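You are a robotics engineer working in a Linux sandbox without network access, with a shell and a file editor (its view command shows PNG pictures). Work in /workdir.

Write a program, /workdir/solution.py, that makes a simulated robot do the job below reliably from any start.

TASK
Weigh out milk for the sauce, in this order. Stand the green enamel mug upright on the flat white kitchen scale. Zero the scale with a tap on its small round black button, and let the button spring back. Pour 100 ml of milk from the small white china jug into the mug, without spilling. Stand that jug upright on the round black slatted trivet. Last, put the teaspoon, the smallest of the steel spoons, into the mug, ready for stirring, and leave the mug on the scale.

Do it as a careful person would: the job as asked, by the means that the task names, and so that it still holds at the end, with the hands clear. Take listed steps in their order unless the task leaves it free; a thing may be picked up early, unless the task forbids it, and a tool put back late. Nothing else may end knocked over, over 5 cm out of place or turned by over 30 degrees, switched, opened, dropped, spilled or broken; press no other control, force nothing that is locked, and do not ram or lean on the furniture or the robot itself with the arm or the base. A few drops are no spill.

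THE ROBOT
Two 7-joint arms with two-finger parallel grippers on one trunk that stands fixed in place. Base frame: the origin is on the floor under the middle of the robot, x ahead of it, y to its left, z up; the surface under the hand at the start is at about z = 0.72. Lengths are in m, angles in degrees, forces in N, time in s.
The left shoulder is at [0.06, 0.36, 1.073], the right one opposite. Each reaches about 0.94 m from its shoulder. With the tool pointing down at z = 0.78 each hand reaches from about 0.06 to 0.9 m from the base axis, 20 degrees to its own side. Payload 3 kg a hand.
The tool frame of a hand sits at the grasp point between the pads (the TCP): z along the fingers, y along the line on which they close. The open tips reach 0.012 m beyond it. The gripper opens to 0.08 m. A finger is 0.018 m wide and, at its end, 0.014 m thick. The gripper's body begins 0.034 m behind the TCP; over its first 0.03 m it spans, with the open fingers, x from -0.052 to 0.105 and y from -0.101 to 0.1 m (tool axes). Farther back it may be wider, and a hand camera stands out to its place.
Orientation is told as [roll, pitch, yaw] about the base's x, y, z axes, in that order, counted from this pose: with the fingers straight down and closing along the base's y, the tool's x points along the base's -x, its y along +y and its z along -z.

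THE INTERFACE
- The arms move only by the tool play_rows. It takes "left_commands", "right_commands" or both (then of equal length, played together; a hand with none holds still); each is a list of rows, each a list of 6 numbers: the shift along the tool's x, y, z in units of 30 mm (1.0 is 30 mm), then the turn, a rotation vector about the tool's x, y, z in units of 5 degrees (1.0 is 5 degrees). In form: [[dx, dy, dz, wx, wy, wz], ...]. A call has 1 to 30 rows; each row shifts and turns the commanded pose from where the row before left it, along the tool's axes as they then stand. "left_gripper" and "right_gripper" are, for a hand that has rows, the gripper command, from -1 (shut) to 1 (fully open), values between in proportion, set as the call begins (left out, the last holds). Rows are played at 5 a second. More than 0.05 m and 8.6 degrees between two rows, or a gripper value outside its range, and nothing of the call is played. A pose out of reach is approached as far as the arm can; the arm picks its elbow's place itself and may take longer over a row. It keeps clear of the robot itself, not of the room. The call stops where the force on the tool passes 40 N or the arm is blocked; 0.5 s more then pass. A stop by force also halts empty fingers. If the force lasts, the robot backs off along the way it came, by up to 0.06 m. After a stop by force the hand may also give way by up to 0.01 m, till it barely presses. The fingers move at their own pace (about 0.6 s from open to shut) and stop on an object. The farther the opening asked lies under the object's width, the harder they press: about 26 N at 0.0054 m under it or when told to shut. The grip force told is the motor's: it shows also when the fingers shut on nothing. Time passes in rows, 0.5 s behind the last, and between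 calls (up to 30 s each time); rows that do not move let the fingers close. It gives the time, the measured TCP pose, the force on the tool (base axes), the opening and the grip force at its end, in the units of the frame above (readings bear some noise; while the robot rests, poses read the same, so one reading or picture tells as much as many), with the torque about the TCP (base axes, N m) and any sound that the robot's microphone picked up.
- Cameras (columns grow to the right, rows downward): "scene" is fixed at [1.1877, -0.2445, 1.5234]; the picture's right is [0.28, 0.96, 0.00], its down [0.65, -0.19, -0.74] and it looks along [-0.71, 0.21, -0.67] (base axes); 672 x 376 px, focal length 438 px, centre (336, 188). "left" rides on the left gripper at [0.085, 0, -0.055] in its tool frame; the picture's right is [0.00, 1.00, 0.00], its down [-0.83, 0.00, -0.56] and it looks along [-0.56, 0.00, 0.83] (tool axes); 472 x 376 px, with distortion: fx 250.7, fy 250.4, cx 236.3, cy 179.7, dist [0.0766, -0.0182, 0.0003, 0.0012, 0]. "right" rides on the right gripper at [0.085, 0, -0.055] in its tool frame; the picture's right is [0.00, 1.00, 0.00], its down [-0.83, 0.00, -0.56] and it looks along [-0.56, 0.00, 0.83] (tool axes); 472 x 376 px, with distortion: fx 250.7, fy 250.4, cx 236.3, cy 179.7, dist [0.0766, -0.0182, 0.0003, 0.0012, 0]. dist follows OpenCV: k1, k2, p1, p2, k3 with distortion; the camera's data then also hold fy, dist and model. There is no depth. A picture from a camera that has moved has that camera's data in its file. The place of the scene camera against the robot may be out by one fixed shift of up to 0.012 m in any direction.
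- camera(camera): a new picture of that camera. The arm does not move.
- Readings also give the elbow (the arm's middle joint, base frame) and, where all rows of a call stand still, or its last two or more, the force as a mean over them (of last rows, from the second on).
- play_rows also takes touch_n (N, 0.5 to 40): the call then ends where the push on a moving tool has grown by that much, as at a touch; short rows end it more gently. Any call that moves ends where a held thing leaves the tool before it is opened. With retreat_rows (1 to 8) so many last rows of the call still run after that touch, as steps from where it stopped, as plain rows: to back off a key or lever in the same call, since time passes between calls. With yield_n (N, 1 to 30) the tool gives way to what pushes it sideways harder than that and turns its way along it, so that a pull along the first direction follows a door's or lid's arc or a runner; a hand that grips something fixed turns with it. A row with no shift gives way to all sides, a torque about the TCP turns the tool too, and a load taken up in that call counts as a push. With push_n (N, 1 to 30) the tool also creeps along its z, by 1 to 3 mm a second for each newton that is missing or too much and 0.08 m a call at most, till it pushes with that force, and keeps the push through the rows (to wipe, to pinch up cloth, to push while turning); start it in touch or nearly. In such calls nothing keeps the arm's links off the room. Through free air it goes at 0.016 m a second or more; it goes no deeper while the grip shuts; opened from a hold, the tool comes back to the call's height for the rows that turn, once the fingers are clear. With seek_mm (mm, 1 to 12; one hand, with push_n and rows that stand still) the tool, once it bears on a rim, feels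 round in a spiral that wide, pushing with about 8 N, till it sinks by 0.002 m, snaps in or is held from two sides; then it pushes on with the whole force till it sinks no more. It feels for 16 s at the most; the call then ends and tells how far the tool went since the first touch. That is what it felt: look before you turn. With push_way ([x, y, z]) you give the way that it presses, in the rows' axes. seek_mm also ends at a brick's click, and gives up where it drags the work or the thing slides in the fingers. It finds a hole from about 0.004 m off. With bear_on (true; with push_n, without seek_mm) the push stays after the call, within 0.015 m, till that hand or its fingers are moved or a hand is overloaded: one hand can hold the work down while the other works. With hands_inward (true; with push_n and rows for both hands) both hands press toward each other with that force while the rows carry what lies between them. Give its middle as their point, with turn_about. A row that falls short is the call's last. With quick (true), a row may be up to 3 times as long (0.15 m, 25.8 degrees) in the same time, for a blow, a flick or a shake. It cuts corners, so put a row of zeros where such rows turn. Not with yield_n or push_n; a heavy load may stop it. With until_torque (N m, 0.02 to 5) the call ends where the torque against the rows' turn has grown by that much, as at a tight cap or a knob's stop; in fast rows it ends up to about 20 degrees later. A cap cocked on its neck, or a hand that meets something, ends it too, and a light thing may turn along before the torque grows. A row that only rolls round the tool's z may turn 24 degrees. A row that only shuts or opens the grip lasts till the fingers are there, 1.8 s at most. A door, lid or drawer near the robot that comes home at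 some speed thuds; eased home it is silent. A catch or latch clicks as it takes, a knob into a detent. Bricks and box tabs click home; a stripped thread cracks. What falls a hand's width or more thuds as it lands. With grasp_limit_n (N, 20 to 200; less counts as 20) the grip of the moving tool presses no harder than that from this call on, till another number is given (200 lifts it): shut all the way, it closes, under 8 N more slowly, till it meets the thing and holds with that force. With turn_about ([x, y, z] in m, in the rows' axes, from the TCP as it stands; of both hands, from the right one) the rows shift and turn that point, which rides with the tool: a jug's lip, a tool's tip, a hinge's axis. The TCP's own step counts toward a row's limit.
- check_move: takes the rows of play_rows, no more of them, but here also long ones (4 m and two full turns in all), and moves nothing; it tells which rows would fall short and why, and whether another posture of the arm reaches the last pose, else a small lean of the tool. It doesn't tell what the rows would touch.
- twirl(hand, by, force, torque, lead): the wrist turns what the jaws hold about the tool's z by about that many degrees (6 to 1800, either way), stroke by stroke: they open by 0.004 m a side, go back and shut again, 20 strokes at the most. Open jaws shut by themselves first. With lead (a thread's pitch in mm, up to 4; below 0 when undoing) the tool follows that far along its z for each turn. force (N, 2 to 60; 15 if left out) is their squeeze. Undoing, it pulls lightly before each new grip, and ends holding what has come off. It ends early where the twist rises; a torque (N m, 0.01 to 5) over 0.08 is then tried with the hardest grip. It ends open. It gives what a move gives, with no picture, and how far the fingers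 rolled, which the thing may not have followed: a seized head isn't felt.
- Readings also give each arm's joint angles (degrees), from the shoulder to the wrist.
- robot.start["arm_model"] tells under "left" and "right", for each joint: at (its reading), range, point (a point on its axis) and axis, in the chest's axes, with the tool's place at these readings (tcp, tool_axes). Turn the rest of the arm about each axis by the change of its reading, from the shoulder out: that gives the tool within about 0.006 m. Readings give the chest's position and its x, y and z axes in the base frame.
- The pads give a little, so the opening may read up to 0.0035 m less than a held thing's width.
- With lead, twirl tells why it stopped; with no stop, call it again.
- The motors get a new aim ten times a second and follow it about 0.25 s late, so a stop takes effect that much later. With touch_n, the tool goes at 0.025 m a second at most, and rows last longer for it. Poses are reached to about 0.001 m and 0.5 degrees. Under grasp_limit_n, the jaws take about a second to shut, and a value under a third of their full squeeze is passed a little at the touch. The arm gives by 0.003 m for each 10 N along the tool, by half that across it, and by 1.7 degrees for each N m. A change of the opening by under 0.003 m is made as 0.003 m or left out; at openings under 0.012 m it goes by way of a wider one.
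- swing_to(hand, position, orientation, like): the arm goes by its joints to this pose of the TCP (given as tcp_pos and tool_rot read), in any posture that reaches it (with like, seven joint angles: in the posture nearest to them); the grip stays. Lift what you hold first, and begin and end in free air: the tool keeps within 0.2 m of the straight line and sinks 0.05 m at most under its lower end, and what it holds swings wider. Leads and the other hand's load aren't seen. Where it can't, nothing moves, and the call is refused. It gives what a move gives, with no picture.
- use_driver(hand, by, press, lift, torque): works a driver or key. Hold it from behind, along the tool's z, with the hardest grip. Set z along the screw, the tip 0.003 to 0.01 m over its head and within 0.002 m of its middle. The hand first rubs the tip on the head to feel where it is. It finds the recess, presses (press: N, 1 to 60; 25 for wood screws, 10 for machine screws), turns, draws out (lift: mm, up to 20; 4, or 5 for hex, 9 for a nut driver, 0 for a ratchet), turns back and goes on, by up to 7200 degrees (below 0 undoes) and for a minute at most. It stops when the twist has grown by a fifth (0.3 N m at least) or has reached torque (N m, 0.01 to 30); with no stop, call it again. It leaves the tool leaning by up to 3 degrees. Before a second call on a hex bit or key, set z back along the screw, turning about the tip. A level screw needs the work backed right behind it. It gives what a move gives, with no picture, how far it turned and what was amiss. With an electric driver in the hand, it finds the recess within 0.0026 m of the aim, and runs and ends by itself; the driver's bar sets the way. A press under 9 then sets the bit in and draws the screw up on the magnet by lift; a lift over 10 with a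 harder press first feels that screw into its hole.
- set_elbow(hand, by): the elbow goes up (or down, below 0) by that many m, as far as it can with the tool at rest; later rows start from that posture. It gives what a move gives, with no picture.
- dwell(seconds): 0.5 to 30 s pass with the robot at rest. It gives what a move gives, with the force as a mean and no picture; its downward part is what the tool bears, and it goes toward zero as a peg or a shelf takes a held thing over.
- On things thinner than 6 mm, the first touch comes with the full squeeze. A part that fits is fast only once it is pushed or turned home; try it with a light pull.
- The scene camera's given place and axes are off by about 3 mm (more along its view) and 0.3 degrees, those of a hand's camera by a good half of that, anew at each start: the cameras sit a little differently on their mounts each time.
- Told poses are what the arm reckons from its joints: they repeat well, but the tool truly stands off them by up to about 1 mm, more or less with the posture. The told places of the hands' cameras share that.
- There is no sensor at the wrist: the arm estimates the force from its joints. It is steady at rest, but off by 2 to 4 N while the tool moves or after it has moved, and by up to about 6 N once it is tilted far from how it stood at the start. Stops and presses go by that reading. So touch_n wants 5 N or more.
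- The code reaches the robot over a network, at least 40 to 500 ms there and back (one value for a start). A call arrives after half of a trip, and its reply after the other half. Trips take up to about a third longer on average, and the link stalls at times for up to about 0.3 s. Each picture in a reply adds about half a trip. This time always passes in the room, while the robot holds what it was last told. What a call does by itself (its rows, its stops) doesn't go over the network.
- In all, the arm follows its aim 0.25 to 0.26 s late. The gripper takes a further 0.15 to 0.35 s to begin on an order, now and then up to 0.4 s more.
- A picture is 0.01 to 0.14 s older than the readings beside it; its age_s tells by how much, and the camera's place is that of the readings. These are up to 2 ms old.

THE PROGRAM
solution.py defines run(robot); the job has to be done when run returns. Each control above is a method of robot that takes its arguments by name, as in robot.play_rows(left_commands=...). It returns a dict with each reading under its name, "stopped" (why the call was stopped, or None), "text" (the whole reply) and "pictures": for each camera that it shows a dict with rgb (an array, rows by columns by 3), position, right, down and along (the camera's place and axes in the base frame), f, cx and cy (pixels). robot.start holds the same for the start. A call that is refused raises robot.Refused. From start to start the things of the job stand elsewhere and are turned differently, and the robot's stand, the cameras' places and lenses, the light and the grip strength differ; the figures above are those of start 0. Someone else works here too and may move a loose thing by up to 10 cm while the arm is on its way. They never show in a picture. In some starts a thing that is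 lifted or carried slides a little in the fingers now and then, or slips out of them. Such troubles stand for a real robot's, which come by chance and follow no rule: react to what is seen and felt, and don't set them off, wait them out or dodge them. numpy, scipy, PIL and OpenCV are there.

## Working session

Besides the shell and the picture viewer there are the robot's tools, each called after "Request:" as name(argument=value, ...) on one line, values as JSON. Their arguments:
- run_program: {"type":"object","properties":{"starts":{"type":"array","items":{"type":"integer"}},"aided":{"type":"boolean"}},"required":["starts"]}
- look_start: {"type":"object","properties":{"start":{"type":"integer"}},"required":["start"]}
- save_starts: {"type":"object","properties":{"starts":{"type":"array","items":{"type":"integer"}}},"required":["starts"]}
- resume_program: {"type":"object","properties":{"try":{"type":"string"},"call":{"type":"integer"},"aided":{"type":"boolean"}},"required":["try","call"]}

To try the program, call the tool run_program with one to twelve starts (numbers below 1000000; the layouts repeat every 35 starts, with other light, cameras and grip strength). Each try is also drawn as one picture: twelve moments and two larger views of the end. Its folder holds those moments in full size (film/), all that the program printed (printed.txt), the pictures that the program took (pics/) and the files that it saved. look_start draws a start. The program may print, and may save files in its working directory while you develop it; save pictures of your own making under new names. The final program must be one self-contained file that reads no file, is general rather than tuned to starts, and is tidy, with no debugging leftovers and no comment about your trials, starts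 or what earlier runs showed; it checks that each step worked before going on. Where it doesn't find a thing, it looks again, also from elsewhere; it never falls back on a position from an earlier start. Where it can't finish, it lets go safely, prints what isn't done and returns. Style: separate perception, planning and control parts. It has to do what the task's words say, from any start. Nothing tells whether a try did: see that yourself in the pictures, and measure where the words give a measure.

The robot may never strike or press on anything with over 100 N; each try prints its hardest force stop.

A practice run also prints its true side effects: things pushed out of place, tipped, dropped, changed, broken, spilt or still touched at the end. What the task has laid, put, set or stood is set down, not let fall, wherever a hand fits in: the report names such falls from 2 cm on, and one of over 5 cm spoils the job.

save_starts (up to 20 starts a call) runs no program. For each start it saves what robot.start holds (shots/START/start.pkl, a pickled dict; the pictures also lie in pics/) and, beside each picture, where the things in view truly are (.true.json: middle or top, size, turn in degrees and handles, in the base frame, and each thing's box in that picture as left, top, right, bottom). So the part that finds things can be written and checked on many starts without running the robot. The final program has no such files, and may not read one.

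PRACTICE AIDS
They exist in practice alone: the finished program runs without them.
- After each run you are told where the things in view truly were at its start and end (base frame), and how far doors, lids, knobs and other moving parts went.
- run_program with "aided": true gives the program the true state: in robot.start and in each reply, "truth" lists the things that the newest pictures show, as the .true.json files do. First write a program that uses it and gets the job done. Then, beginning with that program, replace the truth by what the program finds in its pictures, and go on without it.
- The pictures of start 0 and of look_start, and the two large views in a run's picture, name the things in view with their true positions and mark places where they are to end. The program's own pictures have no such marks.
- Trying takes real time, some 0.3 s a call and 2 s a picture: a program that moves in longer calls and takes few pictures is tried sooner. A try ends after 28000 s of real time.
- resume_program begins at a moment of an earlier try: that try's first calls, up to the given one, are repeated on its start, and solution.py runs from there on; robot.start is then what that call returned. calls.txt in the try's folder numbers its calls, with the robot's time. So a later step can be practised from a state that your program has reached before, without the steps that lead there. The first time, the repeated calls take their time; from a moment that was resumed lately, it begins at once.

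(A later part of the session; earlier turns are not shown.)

View /workdir/view/scenes_0.png

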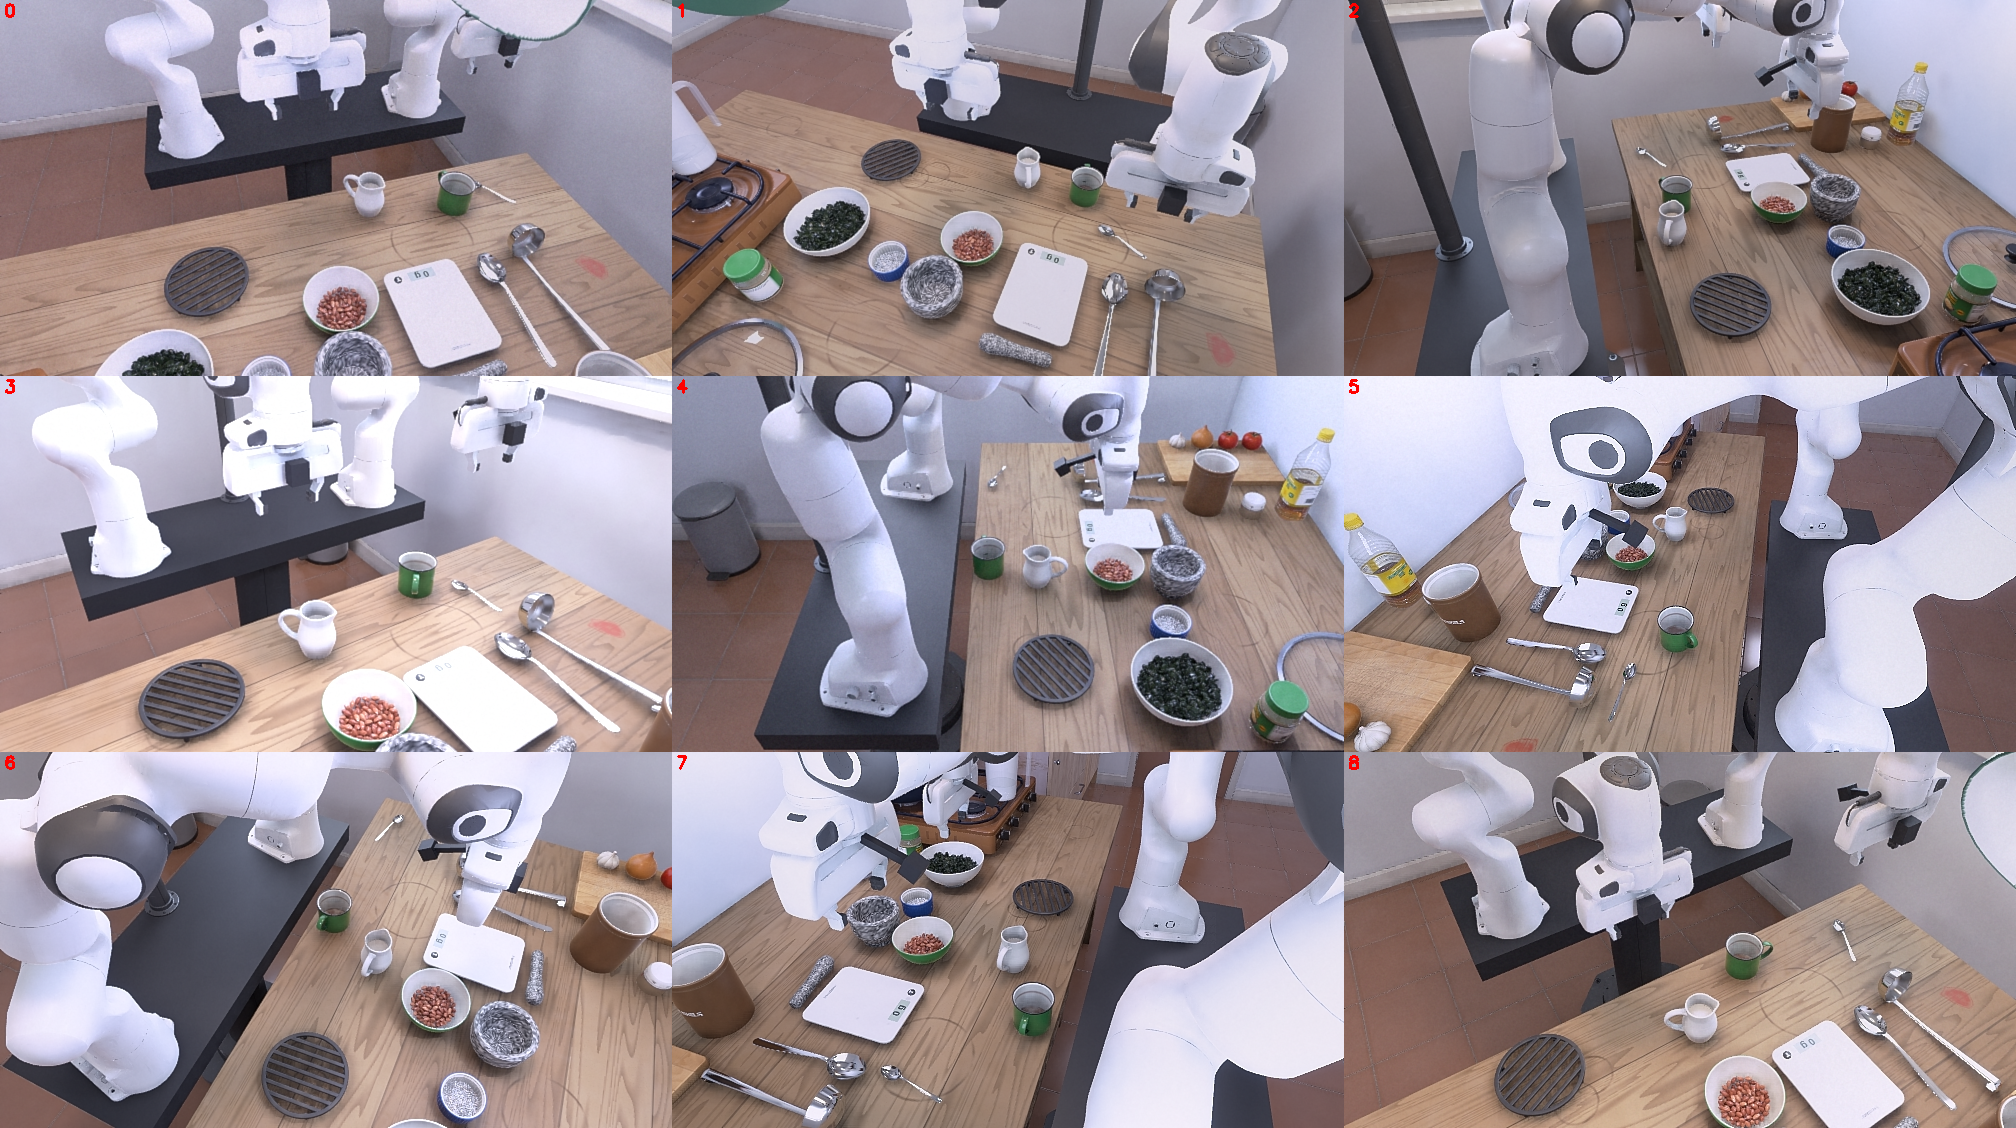

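```bash
cd /workdir; cat > dev/tr.py <<'E'
import json, pickle, numpy as np
def truth(s):
    T={}
    for c in ('scene','left','right'):
        for t in json.load(open(f'/workdir/shots/{s}/pics/000_{c}.true.json'))['things']:
            T.setdefault(t['name'],t)
    return T
def start(s): return pickle.load(open(f'/workdir/shots/{s}/start.pkl','rb'))
if __name__=='__main__':
    names=set()
    for s in range(40): names|=set(truth(s))
    for n in sorted(names):
        print(n)
        for s in range(40):
            t=truth(s).get(n)
            if t: print(' ',s,t.get('centre',t.get('top')),t.get('size'),t.get('yaw'),t.get('foot_top_z'),t.get('handles'))
            else: print(' ',s,None)
E
python3 dev/tr.py | grep -v xxxx | awk '/^groundnut|^ladle/{skip=1} /^[ekmt]/{skip=0} !skip'
```

```text
bowl of boiled managu
  0 None
  1 None
  2 None
  3 None
  4 [0.655, -0.4, 0.76] [0.2, 0.197, 0.08] 180.0 [0.72, 0.8] None
  5 None
  6 None
  7 [0.655, -0.4, 0.76] [0.2, 0.197, 0.08] 180.0 [0.72, 0.8] None
  8 None
  9 None
  10 None
  11 [0.655, -0.45, 0.76] [0.2, 0.197, 0.08] 180.0 [0.72, 0.8] None
  12 [0.705, -0.45, 0.76] [0.2, 0.197, 0.08] 180.0 [0.72, 0.8] None
  13 [0.655, -0.4, 0.76] [0.2, 0.197, 0.08] 180.0 [0.72, 0.8] None
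  14 [0.655, -0.35, 0.76] [0.2, 0.197, 0.08] 180.0 [0.72, 0.8] None
  15 None
  16 None
  17 [0.655, -0.45, 0.76] [0.2, 0.197, 0.08] 180.0 [0.72, 0.8] None
  18 [0.705, -0.4, 0.76] [0.2, 0.197, 0.08] 180.0 [0.72, 0.8] None
  19 [0.755, -0.4, 0.76] [0.2, 0.197, 0.08] 180.0 [0.72, 0.8] None
  20 None
  21 None
  22 None
  23 [0.655, -0.35, 0.76] [0.2, 0.197, 0.08] 180.0 [0.72, 0.8] None
  24 [0.655, -0.35, 0.76] [0.2, 0.197, 0.08] 180.0 [0.72, 0.8] None
  25 [0.655, -0.35, 0.76] [0.2, 0.197, 0.08] 180.0 [0.72, 0.8] None
  26 [0.655, -0.4, 0.76] [0.2, 0.197, 0.08] 180.0 [0.72, 0.8] None
  27 None
  28 [0.655, -0.4, 0.76] [0.2, 0.197, 0.08] 180.0 [0.72, 0.8] None
  29 None
  30 None
  31 [0.705, -0.4, 0.76] [0.2, 0.197, 0.08] 180.0 [0.72, 0.8] None
  32 None
  33 [0.755, -0.4, 0.76] [0.2, 0.197, 0.08] 180.0 [0.72, 0.8] None
  34 [0.705, -0.35, 0.76] [0.2, 0.197, 0.08] 180.0 [0.72, 0.8] None
  35 None
  36 [0.655, -0.45, 0.76] [0.2, 0.197, 0.08] 180.0 [0.72, 0.8] None
  37 None
  38 None
  39 [0.655, -0.4, 0.76] [0.2, 0.197, 0.08] 180.0 [0.72, 0.8] None
enamel mug
  0 [0.486, 0.269, 0.76] [0.118, 0.086, 0.08] -173.0 [0.72, 0.8] [[0.43, 0.263, 0.771]]
  1 [0.288, 0.118, 0.76] [0.118, 0.086, 0.08] -169.0 [0.72, 0.8] [[0.232, 0.108, 0.771]]
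  2 [0.412, 0.072, 0.76] [0.118, 0.086, 0.08] 117.0 [0.72, 0.8] [[0.386, 0.123, 0.771]]
  3 [0.507, 0.169, 0.76] [0.118, 0.086, 0.08] -43.0 [0.72, 0.8] [[0.549, 0.13, 0.771]]
  4 [0.251, 0.006, 0.76] [0.118, 0.086, 0.08] 102.0 [0.72, 0.8] [[0.239, 0.061, 0.771]]
  5 [0.365, 0.213, 0.76] [0.118, 0.086, 0.08] 144.0 [0.72, 0.8] [[0.319, 0.247, 0.771]]
  6 [0.266, 0.133, 0.76] [0.118, 0.086, 0.08] -99.0 [0.72, 0.8] [[0.257, 0.077, 0.771]]
  7 [0.262, 0.084, 0.76] [0.118, 0.086, 0.08] 88.0 [0.72, 0.8] [[0.263, 0.141, 0.771]]
  8 [0.492, 0.074, 0.76] [0.118, 0.086, 0.08] 74.0 [0.72, 0.8] [[0.508, 0.129, 0.771]]
  9 [0.426, -0.059, 0.76] [0.118, 0.086, 0.08] 77.0 [0.72, 0.8] [[0.439, -0.003, 0.771]]
  10 [0.412, 0.151, 0.76] [0.118, 0.086, 0.08] -144.0 [0.72, 0.8] [[0.366, 0.118, 0.771]]
  11 [0.307, 0.062, 0.76] [0.118, 0.086, 0.08] -26.0 [0.72, 0.8] [[0.358, 0.037, 0.771]]
  12 [0.392, 0.177, 0.76] [0.118, 0.086, 0.08] 156.0 [0.72, 0.8] [[0.341, 0.2, 0.771]]
  13 [0.424, 0.351, 0.76] [0.118, 0.086, 0.08] -174.0 [0.72, 0.8] [[0.368, 0.346, 0.771]]
  14 [0.293, 0.13, 0.76] [0.118, 0.086, 0.08] 148.0 [0.72, 0.8] [[0.245, 0.16, 0.771]]
  15 [0.348, 0.216, 0.76] [0.118, 0.086, 0.08] -93.0 [0.72, 0.8] [[0.345, 0.159, 0.771]]
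  16 [0.499, 0.316, 0.76] [0.118, 0.086, 0.08] 90.0 [0.72, 0.8] [[0.5, 0.373, 0.771]]
  17 [0.378, 0.078, 0.76] [0.118, 0.086, 0.08] -83.0 [0.72, 0.8] [[0.385, 0.022, 0.771]]
  18 [0.335, 0.111, 0.76] [0.118, 0.086, 0.08] 10.0 [0.72, 0.8] [[0.391, 0.121, 0.771]]
  19 [0.53, 0.147, 0.76] [0.118, 0.086, 0.08] 68.0 [0.72, 0.8] [[0.55, 0.2, 0.771]]
  20 [0.415, 0.244, 0.76] [0.118, 0.086, 0.08] 168.0 [0.72, 0.8] [[0.36, 0.256, 0.771]]
  21 [0.422, 0.163, 0.76] [0.118, 0.086, 0.08] -25.0 [0.72, 0.8] [[0.473, 0.139, 0.771]]
  22 [0.304, 0.151, 0.76] [0.118, 0.086, 0.08] 22.0 [0.72, 0.8] [[0.357, 0.172, 0.771]]
  23 [0.383, 0.238, 0.76] [0.118, 0.086, 0.08] 105.0 [0.72, 0.8] [[0.368, 0.293, 0.771]]
  24 [0.261, 0.101, 0.76] [0.118, 0.086, 0.08] -113.0 [0.72, 0.8] [[0.239, 0.049, 0.771]]
  25 [0.344, 0.096, 0.76] [0.118, 0.086, 0.08] -29.0 [0.72, 0.8] [[0.394, 0.069, 0.771]]
  26 [0.363, 0.08, 0.76] [0.118, 0.086, 0.08] 73.0 [0.72, 0.8] [[0.379, 0.135, 0.771]]
  27 [0.489, 0.116, 0.76] [0.118, 0.086, 0.08] -142.0 [0.72, 0.8] [[0.445, 0.08, 0.771]]
  28 [0.405, -0.05, 0.76] [0.118, 0.086, 0.08] -39.0 [0.72, 0.8] [[0.449, -0.085, 0.771]]
  29 [0.453, 0.32, 0.76] [0.118, 0.086, 0.08] -89.0 [0.72, 0.8] [[0.454, 0.263, 0.771]]
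  30 [0.475, 0.15, 0.76] [0.118, 0.086, 0.08] -75.0 [0.72, 0.8] [[0.49, 0.095, 0.771]]
  31 [0.454, 0.044, 0.76] [0.118, 0.086, 0.08] 86.0 [0.72, 0.8] [[0.458, 0.1, 0.771]]
  32 [0.303, 0.116, 0.76] [0.118, 0.086, 0.08] -108.0 [0.72, 0.8] [[0.286, 0.062, 0.771]]
  33 [0.518, 0.165, 0.76] [0.118, 0.086, 0.08] -43.0 [0.72, 0.8] [[0.56, 0.126, 0.771]]
  34 [0.436, 0.245, 0.76] [0.118, 0.086, 0.08] 4.0 [0.72, 0.8] [[0.493, 0.248, 0.771]]
  35 [0.486, 0.269, 0.76] [0.118, 0.086, 0.08] -173.0 [0.72, 0.8] [[0.43, 0.262, 0.771]]
  36 [0.288, 0.118, 0.76] [0.118, 0.086, 0.08] -169.0 [0.72, 0.8] [[0.232, 0.108, 0.771]]
  37 [0.412, 0.072, 0.76] [0.118, 0.086, 0.08] 117.0 [0.72, 0.8] [[0.386, 0.123, 0.771]]
  38 [0.507, 0.169, 0.76] [0.118, 0.086, 0.08] -43.0 [0.72, 0.8] [[0.549, 0.13, 0.771]]
  39 [0.251, 0.006, 0.76] [0.118, 0.086, 0.08] 102.0 [0.72, 0.8] [[0.239, 0.061, 0.771]]
kitchen scale
  0 None
  1 [0.625, 0.095, 0.729] [0.17, 0.22, 0.018] -90.0 [0.72, 0.738] None
  2 [0.725, 0.145, 0.729] [0.17, 0.22, 0.018] -90.0 [0.72, 0.738] None
  3 None
  4 [0.625, 0.145, 0.729] [0.17, 0.22, 0.018] -90.0 [0.72, 0.738] None
  5 [0.625, 0.145, 0.729] [0.17, 0.22, 0.018] -90.0 [0.72, 0.738] None
  6 [0.625, 0.195, 0.729] [0.17, 0.22, 0.018] -90.0 [0.72, 0.738] None
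  7 [0.625, 0.145, 0.729] [0.17, 0.22, 0.018] -90.0 [0.72, 0.738] None
  8 None
  9 [0.725, 0.045, 0.729] [0.17, 0.22, 0.018] -90.0 [0.72, 0.738] None
  10 None
  11 [0.625, 0.095, 0.729] [0.17, 0.22, 0.018] -90.0 [0.72, 0.738] None
  12 [0.675, 0.095, 0.729] [0.17, 0.22, 0.018] -90.0 [0.72, 0.738] None
  13 [0.625, 0.145, 0.729] [0.17, 0.22, 0.018] -90.0 [0.72, 0.738] None
  14 [0.625, 0.195, 0.729] [0.17, 0.22, 0.018] -90.0 [0.72, 0.738] None
  15 [0.675, 0.195, 0.729] [0.17, 0.22, 0.018] -90.0 [0.72, 0.738] None
  16 [0.675, 0.095, 0.729] [0.17, 0.22, 0.018] -90.0 [0.72, 0.738] None
  17 [0.625, 0.095, 0.729] [0.17, 0.22, 0.018] -90.0 [0.72, 0.738] None
  18 None
  19 None
  20 None
  21 None
  22 [0.625, 0.095, 0.729] [0.17, 0.22, 0.018] -90.0 [0.72, 0.738] None
  23 [0.625, 0.195, 0.729] [0.17, 0.22, 0.018] -90.0 [0.72, 0.738] None
  24 [0.625, 0.195, 0.729] [0.17, 0.22, 0.018] -90.0 [0.72, 0.738] None
  25 None
  26 [0.625, 0.145, 0.729] [0.17, 0.22, 0.018] -90.0 [0.72, 0.738] None
  27 None
  28 [0.625, 0.145, 0.729] [0.17, 0.22, 0.018] -90.0 [0.72, 0.738] None
  29 [0.625, 0.195, 0.729] [0.17, 0.22, 0.018] -90.0 [0.72, 0.738] None
  30 [0.675, 0.145, 0.729] [0.17, 0.22, 0.018] -90.0 [0.72, 0.738] None
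  31 None
  32 [0.625, 0.145, 0.729] [0.17, 0.22, 0.018] -90.0 [0.72, 0.738] None
  33 [0.725, 0.145, 0.729] [0.17, 0.22, 0.018] -90.0 [0.72, 0.738] None
  34 [0.675, 0.195, 0.729] [0.17, 0.22, 0.018] -90.0 [0.72, 0.738] None
  35 None
  36 None
  37 None
  38 None
  39 [0.625, 0.145, 0.729] [0.17, 0.22, 0.018] -90.0 [0.72, 0.738] None
kitchen scale pan
  0 [0.793, 0.095, 0.738] [0.146, 0.14] -90.0 None None
  1 [0.643, 0.095, 0.738] [0.146, 0.14] -90.0 None None
  2 [0.743, 0.145, 0.738] [0.146, 0.14] -90.0 None None
  3 [0.843, 0.045, 0.738] [0.146, 0.14] -90.0 None None
  4 [0.643, 0.145, 0.738] [0.146, 0.14] -90.0 None None
  5 [0.643, 0.145, 0.738] [0.146, 0.14] -90.0 None None
  6 [0.643, 0.195, 0.738] [0.146, 0.14] -90.0 None None
  7 [0.643, 0.145, 0.738] [0.146, 0.14] -90.0 None None
  8 [0.843, 0.045, 0.738] [0.146, 0.14] -90.0 None None
  9 [0.743, 0.045, 0.738] [0.146, 0.14] -90.0 None None
  10 [0.643, 0.145, 0.738] [0.146, 0.14] -90.0 None None
  11 [0.643, 0.095, 0.738] [0.146, 0.14] -90.0 None None
  12 [0.693, 0.095, 0.738] [0.146, 0.14] -90.0 None None
  13 [0.643, 0.145, 0.738] [0.146, 0.14] -90.0 None None
  14 [0.643, 0.195, 0.738] [0.146, 0.14] -90.0 None None
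  15 [0.693, 0.195, 0.738] [0.146, 0.14] -90.0 None None
  16 [0.693, 0.095, 0.738] [0.146, 0.14] -90.0 None None
  17 [0.643, 0.095, 0.738] [0.146, 0.14] -90.0 None None
  18 [0.693, 0.145, 0.738] [0.146, 0.14] -90.0 None None
  19 [0.743, 0.145, 0.738] [0.146, 0.14] -90.0 None None
  20 [0.793, 0.095, 0.738] [0.146, 0.14] -90.0 None None
  21 [0.643, 0.195, 0.738] [0.146, 0.14] -90.0 None None
  22 [0.643, 0.095, 0.738] [0.146, 0.14] -90.0 None None
  23 [0.643, 0.195, 0.738] [0.146, 0.14] -90.0 None None
  24 [0.643, 0.195, 0.738] [0.146, 0.14] -90.0 None None
  25 [0.643, 0.195, 0.738] [0.146, 0.14] -90.0 None None
  26 [0.643, 0.145, 0.738] [0.146, 0.14] -90.0 None None
  27 [0.843, 0.145, 0.738] [0.146, 0.14] -90.0 None None
  28 [0.643, 0.145, 0.738] [0.146, 0.14] -90.0 None None
  29 [0.643, 0.195, 0.738] [0.146, 0.14] -90.0 None None
  30 [0.693, 0.145, 0.738] [0.146, 0.14] -90.0 None None
  31 [0.693, 0.145, 0.738] [0.146, 0.14] -90.0 None None
  32 [0.643, 0.145, 0.738] [0.146, 0.14] -90.0 None None
  33 [0.743, 0.145, 0.738] [0.146, 0.14] -90.0 None None
  34 [0.693, 0.195, 0.738] [0.146, 0.14] -90.0 None None
  35 [0.793, 0.095, 0.738] [0.146, 0.14] -90.0 None None
  36 [0.643, 0.095, 0.738] [0.146, 0.14] -90.0 None None
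  37 [0.743, 0.145, 0.738] [0.146, 0.14] -90.0 None None
  38 [0.843, 0.045, 0.738] [0.146, 0.14] -90.0 None None
  39 [0.643, 0.145, 0.738] [0.146, 0.14] -90.0 None None
kitchen scale tare button
  0 [0.689, 0.04, 0.739] None None None [[0.689, 0.04, 0.741]]
  1 [0.539, 0.04, 0.739] None None None [[0.539, 0.04, 0.741]]
  2 [0.639, 0.09, 0.739] None None None [[0.639, 0.09, 0.741]]
  3 [0.739, -0.01, 0.739] None None None [[0.739, -0.01, 0.741]]
  4 [0.539, 0.09, 0.739] None None None [[0.539, 0.09, 0.741]]
  5 [0.539, 0.09, 0.739] None None None [[0.539, 0.09, 0.741]]
  6 [0.539, 0.14, 0.739] None None None [[0.539, 0.14, 0.741]]
  7 [0.539, 0.09, 0.739] None None None [[0.539, 0.09, 0.741]]
  8 [0.739, -0.01, 0.739] None None None [[0.739, -0.01, 0.741]]
  9 [0.639, -0.01, 0.739] None None None [[0.639, -0.01, 0.741]]
  10 [0.539, 0.09, 0.739] None None None [[0.539, 0.09, 0.741]]
  11 [0.539, 0.04, 0.739] None None None [[0.539, 0.04, 0.741]]
  12 [0.589, 0.04, 0.739] None None None [[0.589, 0.04, 0.741]]
  13 [0.539, 0.09, 0.739] None None None [[0.539, 0.09, 0.741]]
  14 [0.539, 0.14, 0.739] None None None [[0.539, 0.14, 0.741]]
  15 [0.589, 0.14, 0.739] None None None [[0.589, 0.14, 0.741]]
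  16 [0.589, 0.04, 0.739] None None None [[0.589, 0.04, 0.741]]
  17 [0.539, 0.04, 0.739] None None None [[0.539, 0.04, 0.741]]
  18 [0.589, 0.09, 0.739] None None None [[0.589, 0.09, 0.741]]
  19 [0.639, 0.09, 0.739] None None None [[0.639, 0.09, 0.741]]
  20 [0.689, 0.04, 0.739] None None None [[0.689, 0.04, 0.741]]
  21 [0.539, 0.14, 0.739] None None None [[0.539, 0.14, 0.741]]
  22 [0.539, 0.04, 0.739] None None None [[0.539, 0.04, 0.741]]
  23 [0.539, 0.14, 0.739] None None None [[0.539, 0.14, 0.741]]
  24 [0.539, 0.14, 0.739] None None None [[0.539, 0.14, 0.741]]
  25 [0.539, 0.14, 0.739] None None None [[0.539, 0.14, 0.741]]
  26 [0.539, 0.09, 0.739] None None None [[0.539, 0.09, 0.741]]
  27 [0.739, 0.09, 0.739] None None None [[0.739, 0.09, 0.741]]
  28 [0.539, 0.09, 0.739] None None None [[0.539, 0.09, 0.741]]
  29 [0.539, 0.14, 0.739] None None None [[0.539, 0.14, 0.741]]
  30 [0.589, 0.09, 0.739] None None None [[0.589, 0.09, 0.741]]
  31 [0.589, 0.09, 0.739] None None None [[0.589, 0.09, 0.741]]
  32 [0.539, 0.09, 0.739] None None None [[0.539, 0.09, 0.741]]
  33 [0.639, 0.09, 0.739] None None None [[0.639, 0.09, 0.741]]
  34 [0.589, 0.14, 0.739] None None None [[0.589, 0.14, 0.741]]
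  35 [0.689, 0.04, 0.739] None None None [[0.689, 0.04, 0.741]]
  36 [0.539, 0.04, 0.739] None None None [[0.539, 0.04, 0.741]]
  37 [0.639, 0.09, 0.739] None None None [[0.639, 0.09, 0.741]]
  38 [0.739, -0.01, 0.739] None None None [[0.739, -0.01, 0.741]]
  39 [0.539, 0.09, 0.739] None None None [[0.539, 0.09, 0.741]]
milk jug
  0 [0.439, 0.046, 0.77] [0.115, 0.075, 0.1] -140.0 [0.72, 0.82] [[0.399, 0.012, 0.784]]
  1 [0.317, -0.043, 0.77] [0.115, 0.075, 0.1] 20.0 [0.72, 0.82] [[0.367, -0.025, 0.784]]
  2 [0.367, -0.09, 0.77] [0.115, 0.075, 0.1] -114.0 [0.72, 0.82] [[0.345, -0.138, 0.784]]
  3 [0.548, -0.136, 0.77] [0.115, 0.075, 0.1] -133.0 [0.72, 0.82] [[0.511, -0.175, 0.784]]
  4 [0.399, -0.055, 0.77] [0.115, 0.075, 0.1] -11.0 [0.72, 0.82] [[0.451, -0.065, 0.784]]
  5 [0.492, -0.208, 0.77] [0.115, 0.075, 0.1] 19.0 [0.72, 0.82] [[0.543, -0.19, 0.784]]
  6 [0.413, 0.049, 0.77] [0.115, 0.075, 0.1] -94.0 [0.72, 0.82] [[0.409, -0.004, 0.784]]
  7 [0.355, -0.067, 0.77] [0.115, 0.075, 0.1] 80.0 [0.72, 0.82] [[0.365, -0.015, 0.784]]
  8 [0.582, -0.145, 0.77] [0.115, 0.075, 0.1] -112.0 [0.72, 0.82] [[0.562, -0.194, 0.784]]
  9 [0.462, -0.18, 0.77] [0.115, 0.075, 0.1] 180.0 [0.72, 0.82] [[0.408, -0.18, 0.784]]
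  10 [0.407, -0.053, 0.77] [0.115, 0.075, 0.1] 129.0 [0.72, 0.82] [[0.373, -0.011, 0.784]]
  11 [0.283, -0.307, 0.77] [0.115, 0.075, 0.1] 79.0 [0.72, 0.82] [[0.294, -0.255, 0.784]]
  12 [0.389, 0.015, 0.77] [0.115, 0.075, 0.1] 42.0 [0.72, 0.82] [[0.428, 0.051, 0.784]]
  13 [0.56, -0.231, 0.77] [0.115, 0.075, 0.1] 179.0 [0.72, 0.82] [[0.506, -0.229, 0.784]]
  14 [0.376, -0.157, 0.77] [0.115, 0.075, 0.1] -107.0 [0.72, 0.82] [[0.36, -0.208, 0.784]]
  15 [0.372, -0.246, 0.77] [0.115, 0.075, 0.1] -76.0 [0.72, 0.82] [[0.385, -0.297, 0.784]]
  16 [0.295, -0.074, 0.77] [0.115, 0.075, 0.1] 92.0 [0.72, 0.82] [[0.293, -0.021, 0.784]]
  17 [0.347, -0.165, 0.77] [0.115, 0.075, 0.1] 80.0 [0.72, 0.82] [[0.357, -0.113, 0.784]]
  18 [0.438, -0.024, 0.77] [0.115, 0.075, 0.1] 116.0 [0.72, 0.82] [[0.414, 0.024, 0.784]]
  19 [0.42, -0.051, 0.77] [0.115, 0.075, 0.1] 41.0 [0.72, 0.82] [[0.46, -0.016, 0.784]]
  20 [0.707, -0.256, 0.77] [0.115, 0.075, 0.1] -89.0 [0.72, 0.82] [[0.708, -0.31, 0.784]]
  21 [0.299, 0.032, 0.77] [0.115, 0.075, 0.1] -91.0 [0.72, 0.82] [[0.298, -0.021, 0.784]]
  22 [0.323, -0.026, 0.77] [0.115, 0.075, 0.1] 129.0 [0.72, 0.82] [[0.29, 0.015, 0.784]]
  23 [0.428, -0.22, 0.77] [0.115, 0.075, 0.1] 161.0 [0.72, 0.82] [[0.377, -0.203, 0.784]]
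  24 [0.363, -0.053, 0.77] [0.115, 0.075, 0.1] -56.0 [0.72, 0.82] [[0.393, -0.098, 0.784]]
  25 [0.294, -0.169, 0.77] [0.115, 0.075, 0.1] -168.0 [0.72, 0.82] [[0.242, -0.18, 0.784]]
  26 [0.396, -0.08, 0.77] [0.115, 0.075, 0.1] 97.0 [0.72, 0.82] [[0.389, -0.027, 0.784]]
  27 [0.459, -0.219, 0.77] [0.115, 0.075, 0.1] 58.0 [0.72, 0.82] [[0.487, -0.174, 0.784]]
  28 [0.254, 0.008, 0.77] [0.115, 0.075, 0.1] -115.0 [0.72, 0.82] [[0.232, -0.04, 0.784]]
  29 [0.391, -0.037, 0.77] [0.115, 0.075, 0.1] 125.0 [0.72, 0.82] [[0.36, 0.007, 0.784]]
  30 [0.346, -0.002, 0.77] [0.115, 0.075, 0.1] -46.0 [0.72, 0.82] [[0.383, -0.04, 0.784]]
  31 [0.318, -0.037, 0.77] [0.115, 0.075, 0.1] 15.0 [0.72, 0.82] [[0.369, -0.023, 0.784]]
  32 [0.296, -0.142, 0.77] [0.115, 0.075, 0.1] 155.0 [0.72, 0.82] [[0.247, -0.12, 0.784]]
  33 [0.488, 0.003, 0.77] [0.115, 0.075, 0.1] -42.0 [0.72, 0.82] [[0.528, -0.033, 0.784]]
  34 [0.34, 0.094, 0.77] [0.115, 0.075, 0.1] -7.0 [0.72, 0.82] [[0.393, 0.088, 0.784]]
< truncated lines 242-262 >
...4 [0.725, -0.025, 0.765] [0.13, 0.127, 0.09] 180.0 [0.72, 0.81] None
  15 None
  16 [0.775, -0.125, 0.765] [0.13, 0.127, 0.09] 180.0 [0.72, 0.81] None
  17 [0.725, -0.125, 0.765] [0.13, 0.127, 0.09] 180.0 [0.72, 0.81] None
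  18 [0.775, -0.075, 0.765] [0.13, 0.127, 0.09] 180.0 [0.72, 0.81] None
  19 [0.825, -0.075, 0.765] [0.13, 0.127, 0.09] 180.0 [0.72, 0.81] None
  20 [0.875, -0.125, 0.765] [0.13, 0.127, 0.09] 180.0 [0.72, 0.81] None
  21 [0.725, -0.025, 0.765] [0.13, 0.127, 0.09] 180.0 [0.72, 0.81] None
  22 None
  23 [0.725, -0.025, 0.765] [0.13, 0.127, 0.09] 180.0 [0.72, 0.81] None
  24 [0.725, -0.025, 0.765] [0.13, 0.127, 0.09] 180.0 [0.72, 0.81] None
  25 [0.725, -0.025, 0.765] [0.13, 0.127, 0.09] 180.0 [0.72, 0.81] None
  26 [0.725, -0.075, 0.765] [0.13, 0.127, 0.09] 180.0 [0.72, 0.81] None
  27 None
  28 [0.725, -0.075, 0.765] [0.13, 0.127, 0.09] 180.0 [0.72, 0.81] None
  29 [0.725, -0.025, 0.765] [0.13, 0.127, 0.09] 180.0 [0.72, 0.81] None
  30 None
  31 [0.775, -0.075, 0.765] [0.13, 0.127, 0.09] 180.0 [0.72, 0.81] None
  32 [0.725, -0.075, 0.765] [0.13, 0.127, 0.09] 180.0 [0.72, 0.81] None
  33 [0.825, -0.075, 0.765] [0.13, 0.127, 0.09] 180.0 [0.72, 0.81] None
  34 [0.775, -0.025, 0.765] [0.13, 0.127, 0.09] 180.0 [0.72, 0.81] None
  35 [0.875, -0.125, 0.765] [0.13, 0.127, 0.09] 180.0 [0.72, 0.81] None
  36 [0.725, -0.125, 0.765] [0.13, 0.127, 0.09] 180.0 [0.72, 0.81] None
  37 None
  38 None
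  39 [0.725, -0.075, 0.765] [0.13, 0.127, 0.09] 180.0 [0.72, 0.81] None
pestle
  0 None
  1 [0.775, 0.08, 0.739] [0.151, 0.039, 0.039] -85.0 [0.72, 0.759] [[0.773, 0.109, 0.736]]
  2 None
  3 None
  4 [0.775, 0.13, 0.739] [0.151, 0.039, 0.039] -85.0 [0.72, 0.759] [[0.773, 0.16, 0.736]]
  5 None
  6 [0.775, 0.18, 0.739] [0.151, 0.039, 0.039] -85.0 [0.72, 0.759] [[0.773, 0.209, 0.736]]
  7 None
  8 None
  9 None
  10 None
  11 [0.775, 0.08, 0.739] [0.151, 0.039, 0.039] -85.0 [0.72, 0.759] [[0.773, 0.11, 0.736]]
  12 None
  13 [0.775, 0.13, 0.739] [0.151, 0.039, 0.039] -85.0 [0.72, 0.759] [[0.773, 0.159, 0.736]]
  14 [0.775, 0.18, 0.739] [0.151, 0.039, 0.039] -85.0 [0.72, 0.759] [[0.773, 0.209, 0.736]]
  15 None
  16 None
  17 [0.775, 0.08, 0.739] [0.151, 0.039, 0.039] -85.0 [0.72, 0.759] [[0.773, 0.109, 0.736]]
  18 None
  19 None
  20 None
  21 None
  22 None
  23 [0.775, 0.18, 0.739] [0.151, 0.039, 0.039] -85.0 [0.72, 0.759] [[0.773, 0.21, 0.736]]
  24 None
  25 None
  26 [0.775, 0.13, 0.739] [0.151, 0.039, 0.039] -85.0 [0.72, 0.759] [[0.773, 0.159, 0.736]]
  27 None
  28 [0.775, 0.13, 0.739] [0.151, 0.039, 0.039] -85.0 [0.72, 0.759] [[0.773, 0.159, 0.736]]
  29 [0.775, 0.18, 0.739] [0.151, 0.039, 0.039] -85.0 [0.72, 0.759] [[0.773, 0.21, 0.736]]
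  30 None
  31 None
  32 None
  33 None
  34 [0.825, 0.18, 0.739] [0.151, 0.039, 0.039] -85.0 [0.72, 0.759] [[0.823, 0.21, 0.736]]
  35 None
  36 None
  37 None
  38 None
  39 [0.775, 0.13, 0.739] [0.151, 0.039, 0.039] -85.0 [0.72, 0.759] [[0.773, 0.159, 0.736]]
salt dish
  0 None
  1 [0.685, -0.27, 0.743] [0.09, 0.088, 0.046] 180.0 [0.72, 0.766] None
  2 [0.785, -0.22, 0.743] [0.09, 0.088, 0.046] 180.0 [0.72, 0.766] None
  3 None
  4 [0.685, -0.22, 0.743] [0.09, 0.088, 0.046] 180.0 [0.72, 0.766] None
  5 [0.685, -0.22, 0.743] [0.09, 0.088, 0.046] 180.0 [0.72, 0.766] None
  6 [0.685, -0.17, 0.743] [0.09, 0.088, 0.046] 180.0 [0.72, 0.766] None
  7 [0.685, -0.22, 0.743] [0.09, 0.088, 0.046] 180.0 [0.72, 0.766] None
  8 None
  9 [0.785, -0.32, 0.743] [0.09, 0.088, 0.046] 180.0 [0.72, 0.766] None
  10 [0.685, -0.22, 0.743] [0.09, 0.088, 0.046] 180.0 [0.72, 0.766] None
  11 [0.685, -0.27, 0.743] [0.09, 0.088, 0.046] 180.0 [0.72, 0.766] None
  12 [0.735, -0.27, 0.743] [0.09, 0.088, 0.046] 180.0 [0.72, 0.766] None
  13 [0.685, -0.22, 0.743] [0.09, 0.088, 0.046] 180.0 [0.72, 0.766] None
  14 [0.685, -0.17, 0.743] [0.09, 0.088, 0.046] 180.0 [0.72, 0.766] None
  15 None
  16 [0.735, -0.27, 0.743] [0.09, 0.088, 0.046] 180.0 [0.72, 0.766] None
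  17 [0.685, -0.27, 0.743] [0.09, 0.088, 0.046] 180.0 [0.72, 0.766] None
  18 [0.735, -0.22, 0.743] [0.09, 0.088, 0.046] 180.0 [0.72, 0.766] None
  19 [0.785, -0.22, 0.743] [0.09, 0.088, 0.046] 180.0 [0.72, 0.766] None
  20 [0.835, -0.27, 0.743] [0.09, 0.088, 0.046] 180.0 [0.72, 0.766] None
  21 [0.685, -0.17, 0.743] [0.09, 0.088, 0.046] 180.0 [0.72, 0.766] None
  22 None
  23 [0.685, -0.17, 0.743] [0.09, 0.088, 0.046] 180.0 [0.72, 0.766] None
  24 [0.685, -0.17, 0.743] [0.09, 0.088, 0.046] 180.0 [0.72, 0.766] None
  25 [0.685, -0.17, 0.743] [0.09, 0.088, 0.046] 180.0 [0.72, 0.766] None
  26 [0.685, -0.22, 0.743] [0.09, 0.088, 0.046] 180.0 [0.72, 0.766] None
  27 None
  28 [0.685, -0.22, 0.743] [0.09, 0.088, 0.046] 180.0 [0.72, 0.766] None
  29 [0.685, -0.17, 0.743] [0.09, 0.088, 0.046] 180.0 [0.72, 0.766] None
  30 None
  31 [0.735, -0.22, 0.743] [0.09, 0.088, 0.046] 180.0 [0.72, 0.766] None
  32 [0.685, -0.22, 0.743] [0.09, 0.088, 0.046] 180.0 [0.72, 0.766] None
  33 [0.785, -0.22, 0.743] [0.09, 0.088, 0.046] 180.0 [0.72, 0.766] None
  34 [0.735, -0.17, 0.743] [0.09, 0.088, 0.046] 180.0 [0.72, 0.766] None
  35 [0.835, -0.27, 0.743] [0.09, 0.088, 0.046] 180.0 [0.72, 0.766] None
  36 [0.685, -0.27, 0.743] [0.09, 0.088, 0.046] 180.0 [0.72, 0.766] None
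  37 [0.785, -0.22, 0.743] [0.09, 0.088, 0.046] 180.0 [0.72, 0.766] None
  38 None
  39 [0.685, -0.22, 0.743] [0.09, 0.088, 0.046] 180.0 [0.72, 0.766] None
serving spoon
  0 None
  1 [0.66, 0.25, 0.731] [0.268, 0.057, 0.021] 180.0 [0.72, 0.742] [[0.698, 0.25, 0.73]]
  2 [0.76, 0.3, 0.731] [0.268, 0.057, 0.021] 180.0 [0.72, 0.742] [[0.798, 0.3, 0.73]]
  3 [0.86, 0.2, 0.731] [0.268, 0.057, 0.021] 180.0 [0.72, 0.742] [[0.898, 0.2, 0.73]]
  4 [0.66, 0.3, 0.731] [0.268, 0.057, 0.021] 180.0 [0.72, 0.742] [[0.697, 0.3, 0.73]]
  5 [0.66, 0.3, 0.731] [0.268, 0.057, 0.021] 180.0 [0.72, 0.742] [[0.697, 0.3, 0.73]]
  6 [0.66, 0.35, 0.731] [0.268, 0.057, 0.021] 180.0 [0.72, 0.742] [[0.698, 0.35, 0.73]]
  7 [0.66, 0.3, 0.731] [0.268, 0.057, 0.021] 180.0 [0.72, 0.742] [[0.698, 0.3, 0.73]]
  8 [0.86, 0.2, 0.731] [0.268, 0.057, 0.021] 180.0 [0.72, 0.742] [[0.897, 0.2, 0.73]]
  9 [0.76, 0.2, 0.731] [0.268, 0.057, 0.021] 180.0 [0.72, 0.742] [[0.798, 0.2, 0.73]]
  10 [0.66, 0.3, 0.731] [0.268, 0.057, 0.021] 180.0 [0.72, 0.742] [[0.697, 0.3, 0.73]]
  11 [0.66, 0.25, 0.731] [0.268, 0.057, 0.021] 180.0 [0.72, 0.742] [[0.697, 0.25, 0.73]]
  12 [0.71, 0.25, 0.731] [0.268, 0.057, 0.021] 180.0 [0.72, 0.742] [[0.748, 0.25, 0.73]]
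  13 None
  14 [0.66, 0.35, 0.731] [0.268, 0.057, 0.021] 180.0 [0.72, 0.742] [[0.698, 0.35, 0.73]]
  15 [0.71, 0.35, 0.731] [0.268, 0.057, 0.021] 180.0 [0.72, 0.742] [[0.747, 0.35, 0.73]]
  16 None
  17 [0.66, 0.25, 0.731] [0.268, 0.057, 0.021] 180.0 [0.72, 0.742] [[0.698, 0.25, 0.73]]
  18 [0.71, 0.3, 0.731] [0.268, 0.057, 0.021] 180.0 [0.72, 0.742] [[0.748, 0.3, 0.73]]
  19 [0.76, 0.3, 0.731] [0.268, 0.057, 0.021] 180.0 [0.72, 0.742] [[0.798, 0.3, 0.73]]
  20 [0.81, 0.25, 0.731] [0.268, 0.057, 0.021] 180.0 [0.72, 0.742] [[0.848, 0.25, 0.73]]
  21 None
  22 [0.66, 0.25, 0.731] [0.268, 0.057, 0.021] 180.0 [0.72, 0.742] [[0.697, 0.25, 0.73]]
  23 [0.66, 0.35, 0.731] [0.268, 0.057, 0.021] 180.0 [0.72, 0.742] [[0.697, 0.35, 0.73]]
  24 [0.66, 0.35, 0.731] [0.268, 0.057, 0.021] 180.0 [0.72, 0.742] [[0.698, 0.35, 0.73]]
  25 [0.66, 0.35, 0.731] [0.268, 0.057, 0.021] 180.0 [0.72, 0.742] [[0.698, 0.35, 0.73]]
  26 [0.66, 0.3, 0.731] [0.268, 0.057, 0.021] 180.0 [0.72, 0.742] [[0.698, 0.3, 0.73]]
  27 [0.86, 0.3, 0.731] [0.268, 0.057, 0.021] 180.0 [0.72, 0.742] [[0.897, 0.3, 0.73]]
  28 [0.66, 0.3, 0.731] [0.268, 0.057, 0.021] 180.0 [0.72, 0.742] [[0.698, 0.3, 0.73]]
  29 [0.66, 0.35, 0.731] [0.268, 0.057, 0.021] 180.0 [0.72, 0.742] [[0.697, 0.35, 0.73]]
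  30 [0.71, 0.3, 0.731] [0.268, 0.057, 0.021] 180.0 [0.72, 0.742] [[0.747, 0.3, 0.73]]
  31 [0.71, 0.3, 0.731] [0.268, 0.057, 0.021] 180.0 [0.72, 0.742] [[0.748, 0.3, 0.73]]
  32 [0.66, 0.3, 0.731] [0.268, 0.057, 0.021] 180.0 [0.72, 0.742] [[0.697, 0.3, 0.73]]
  33 [0.76, 0.3, 0.731] [0.268, 0.057, 0.021] 180.0 [0.72, 0.742] [[0.798, 0.3, 0.73]]
  34 [0.71, 0.35, 0.731] [0.268, 0.057, 0.021] 180.0 [0.72, 0.742] [[0.747, 0.35, 0.73]]
  35 None
  36 [0.66, 0.25, 0.731] [0.268, 0.057, 0.021] 180.0 [0.72, 0.742] [[0.698, 0.25, 0.73]]
  37 None
  38 None
  39 [0.66, 0.3, 0.731] [0.268, 0.057, 0.021] 180.0 [0.72, 0.742] [[0.698, 0.3, 0.73]]
teaspoon
  0 [0.486, 0.389, 0.727] [0.14, 0.029, 0.014] -141.0 [0.72, 0.734] [[0.501, 0.401, 0.727]]
  1 [0.423, 0.247, 0.727] [0.14, 0.029, 0.014] -112.0 [0.72, 0.734] [[0.43, 0.265, 0.727]]
  2 [0.399, 0.33, 0.727] [0.14, 0.029, 0.014] 122.0 [0.72, 0.734] [[0.409, 0.313, 0.727]]
  3 [0.595, 0.276, 0.727] [0.14, 0.029, 0.014] -172.0 [0.72, 0.734] [[0.614, 0.278, 0.727]]
  4 [0.271, 0.421, 0.727] [0.14, 0.029, 0.014] -111.0 [0.72, 0.734] [[0.278, 0.439, 0.727]]
  5 [0.462, 0.369, 0.727] [0.14, 0.029, 0.014] -93.0 [0.72, 0.734] [[0.463, 0.388, 0.727]]
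  6 [0.274, 0.546, 0.727] [0.14, 0.029, 0.014] 74.0 [0.72, 0.734] [[0.269, 0.527, 0.727]]
  7 [0.436, 0.289, 0.727] [0.14, 0.029, 0.014] -10.0 [0.72, 0.734] [[0.417, 0.292, 0.727]]
  8 [0.555, 0.336, 0.727] [0.14, 0.029, 0.014] 156.0 [0.72, 0.734] [[0.573, 0.328, 0.727]]
  9 [0.38, 0.344, 0.727] [0.14, 0.029, 0.014] 127.0 [0.72, 0.734] [[0.392, 0.329, 0.727]]
  10 [0.338, 0.5, 0.727] [0.14, 0.029, 0.014] 119.0 [0.72, 0.734] [[0.348, 0.483, 0.727]]
  11 [0.418, 0.213, 0.727] [0.14, 0.029, 0.014] -58.0 [0.72, 0.734] [[0.408, 0.229, 0.727]]
  12 [0.426, 0.4, 0.727] [0.14, 0.029, 0.014] -5.0 [0.72, 0.734] [[0.407, 0.401, 0.727]]
  13 [0.396, 0.122, 0.727] [0.14, 0.029, 0.014] 130.0 [0.72, 0.734] [[0.409, 0.107, 0.727]]
  14 [0.389, 0.412, 0.727] [0.14, 0.029, 0.014] -137.0 [0.72, 0.734] [[0.403, 0.425, 0.727]]
  15 [0.326, 0.473, 0.727] [0.14, 0.029, 0.014] 82.0 [0.72, 0.734] [[0.323, 0.454, 0.727]]
  16 [0.368, 0.289, 0.727] [0.14, 0.029, 0.014] -83.0 [0.72, 0.734] [[0.366, 0.308, 0.727]]
  17 [0.375, 0.417, 0.727] [0.14, 0.029, 0.014] -7.0 [0.72, 0.734] [[0.356, 0.419, 0.727]]
  18 [0.385, 0.442, 0.727] [0.14, 0.029, 0.014] -26.0 [0.72, 0.734] [[0.368, 0.45, 0.727]]
  19 [0.386, 0.406, 0.727] [0.14, 0.029, 0.014] -174.0 [0.72, 0.734] [[0.405, 0.408, 0.727]]
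  20 [0.487, 0.358, 0.727] [0.14, 0.029, 0.014] 155.0 [0.72, 0.734] [[0.505, 0.35, 0.727]]
  21 [0.374, 0.521, 0.727] [0.14, 0.029, 0.014] 72.0 [0.72, 0.734] [[0.368, 0.503, 0.727]]
  22 [0.385, 0.398, 0.727] [0.14, 0.029, 0.014] 130.0 [0.72, 0.734] [[0.397, 0.383, 0.727]]
  23 [0.378, 0.458, 0.727] [0.14, 0.029, 0.014] 5.0 [0.72, 0.734] [[0.359, 0.456, 0.727]]
  24 [0.464, 0.211, 0.727] [0.14, 0.029, 0.014] 70.0 [0.72, 0.734] [[0.458, 0.193, 0.727]]
  25 [0.288, 0.536, 0.727] [0.14, 0.029, 0.014] 0.0 [0.72, 0.734] [[0.269, 0.536, 0.727]]
  26 [0.371, 0.227, 0.727] [0.14, 0.029, 0.014] 154.0 [0.72, 0.734] [[0.389, 0.219, 0.727]]
  27 [0.528, 0.484, 0.727] [0.14, 0.029, 0.014] 142.0 [0.72, 0.734] [[0.543, 0.472, 0.727]]
  28 [0.409, 0.41, 0.727] [0.14, 0.029, 0.014] -31.0 [0.72, 0.734] [[0.392, 0.42, 0.727]]
  29 [0.284, 0.442, 0.727] [0.14, 0.029, 0.014] 23.0 [0.72, 0.734] [[0.266, 0.434, 0.727]]
  30 [0.428, 0.441, 0.727] [0.14, 0.029, 0.014] -102.0 [0.72, 0.734] [[0.432, 0.46, 0.727]]
  31 [0.318, 0.446, 0.727] [0.14, 0.029, 0.014] 1.0 [0.72, 0.734] [[0.299, 0.445, 0.727]]
  32 [0.348, 0.259, 0.727] [0.14, 0.029, 0.014] 134.0 [0.72, 0.734] [[0.361, 0.245, 0.727]]
  33 [0.362, 0.42, 0.727] [0.14, 0.029, 0.014] -64.0 [0.72, 0.734] [[0.353, 0.437, 0.727]]
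  34 [0.406, 0.484, 0.727] [0.14, 0.029, 0.014] 80.0 [0.72, 0.734] [[0.403, 0.465, 0.727]]
  35 [0.486, 0.389, 0.727] [0.14, 0.029, 0.014] -141.0 [0.72, 0.734] [[0.501, 0.401, 0.727]]
  36 [0.423, 0.247, 0.727] [0.14, 0.029, 0.014] -112.0 [0.72, 0.734] [[0.43, 0.265, 0.727]]
  37 [0.399, 0.33, 0.727] [0.14, 0.029, 0.014] 122.0 [0.72, 0.734] [[0.409, 0.313, 0.727]]
  38 [0.595, 0.276, 0.727] [0.14, 0.029, 0.014] -172.0 [0.72, 0.734] [[0.614, 0.278, 0.727]]
  39 [0.271, 0.421, 0.727] [0.14, 0.029, 0.014] -111.0 [0.72, 0.734] [[0.278, 0.439, 0.727]]
trivet
  0 [0.566, -0.355, 0.738] [0.122, 0.122] 111.0 None None
  1 [0.367, -0.466, 0.738] [0.122, 0.122] 143.0 None None
  2 [0.447, -0.326, 0.738] [0.122, 0.122] 138.0 None None
  3 [0.561, -0.372, 0.738] [0.122, 0.122] -139.0 None None
  4 [0.405, -0.33, 0.738] [0.122, 0.122] -53.0 None None
  5 [0.391, -0.453, 0.738] [0.122, 0.122] 115.0 None None
  6 [0.38, -0.248, 0.738] [0.122, 0.122] -176.0 None None
  7 [0.356, -0.38, 0.738] [0.122, 0.122] 114.0 None None
  8 [0.509, -0.458, 0.738] [0.122, 0.122] 116.0 None None
  9 [0.391, -0.339, 0.738] [0.122, 0.122] -84.0 None None
  10 [0.401, -0.274, 0.738] [0.122, 0.122] 136.0 None None
  11 [0.44, -0.31, 0.738] [0.122, 0.122] -180.0 None None
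  12 [0.397, -0.405, 0.738] [0.122, 0.122] 99.0 None None
  13 [0.375, -0.261, 0.738] [0.122, 0.122] 168.0 None None
  14 [0.4, -0.387, 0.738] [0.122, 0.122] 39.0 None None
  15 [0.484, -0.43, 0.738] [0.122, 0.122] 7.0 None None
  16 [0.432, -0.394, 0.738] [0.122, 0.122] -179.0 None None
  17 [0.408, -0.505, 0.738] [0.122, 0.122] -70.0 None None
  18 [0.393, -0.294, 0.738] [0.122, 0.122] -39.0 None None
  19 [0.537, -0.352, 0.738] [0.122, 0.122] -175.0 None None
  20 [0.454, -0.417, 0.738] [0.122, 0.122] -3.0 None None
  21 [0.316, -0.23, 0.738] [0.122, 0.122] -141.0 None None
  22 [0.366, -0.469, 0.738] [0.122, 0.122] 174.0 None None
  23 [0.385, -0.414, 0.738] [0.122, 0.122] 38.0 None None
  24 [0.411, -0.271, 0.738] [0.122, 0.122] 151.0 None None
  25 [0.318, -0.333, 0.738] [0.122, 0.122] -178.0 None None
  26 [0.389, -0.308, 0.738] [0.122, 0.122] -88.0 None None
  27 [0.583, -0.476, 0.738] [0.122, 0.122] -18.0 None None
  28 [0.361, -0.34, 0.738] [0.122, 0.122] 36.0 None None
  29 [0.362, -0.236, 0.738] [0.122, 0.122] -3.0 None None
  30 [0.346, -0.23, 0.738] [0.122, 0.122] 102.0 None None
  31 [0.417, -0.477, 0.738] [0.122, 0.122] 162.0 None None
  32 [0.374, -0.406, 0.738] [0.122, 0.122] 69.0 None None
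  33 [0.495, -0.332, 0.738] [0.122, 0.122] -76.0 None None
  34 [0.404, -0.431, 0.738] [0.122, 0.122] 154.0 None None
  35 [0.566, -0.355, 0.738] [0.122, 0.122] 111.0 None None
  36 [0.367, -0.466, 0.738] [0.122, 0.122] 143.0 None None
  37 [0.447, -0.326, 0.738] [0.122, 0.122] 138.0 None None
  38 [0.561, -0.372, 0.738] [0.122, 0.122] -139.0 None None
  39 [0.405, -0.33, 0.738] [0.122, 0.122] -53.0 None None
utensil crock
  0 None
  1 [0.9, 0.22, 0.8] [0.125, 0.122, 0.16] 180.0 [0.72, 0.88] None
  2 None
  3 None
  4 [0.9, 0.27, 0.8] [0.125, 0.122, 0.16] 180.0 [0.72, 0.88] None
  5 None
  6 None
  7 None
  8 None
  9 None
  10 None
  11 None
  12 None
  13 None
  14 None
  15 None
  16 None
  17 None
  18 None
  19 None
  20 None
  21 None
  22 None
  23 None
  24 None
  25 None
  26 None
  27 None
  28 [0.9, 0.27, 0.8] [0.125, 0.122, 0.16] 180.0 [0.72, 0.88] None
  29 None
  30 None
  31 None
  32 None
  33 None
  34 None
  35 None
  36 None
  37 None
  38 None
  39 [0.9, 0.27, 0.8] [0.125, 0.122, 0.16] 180.0 [0.72, 0.88] None
```

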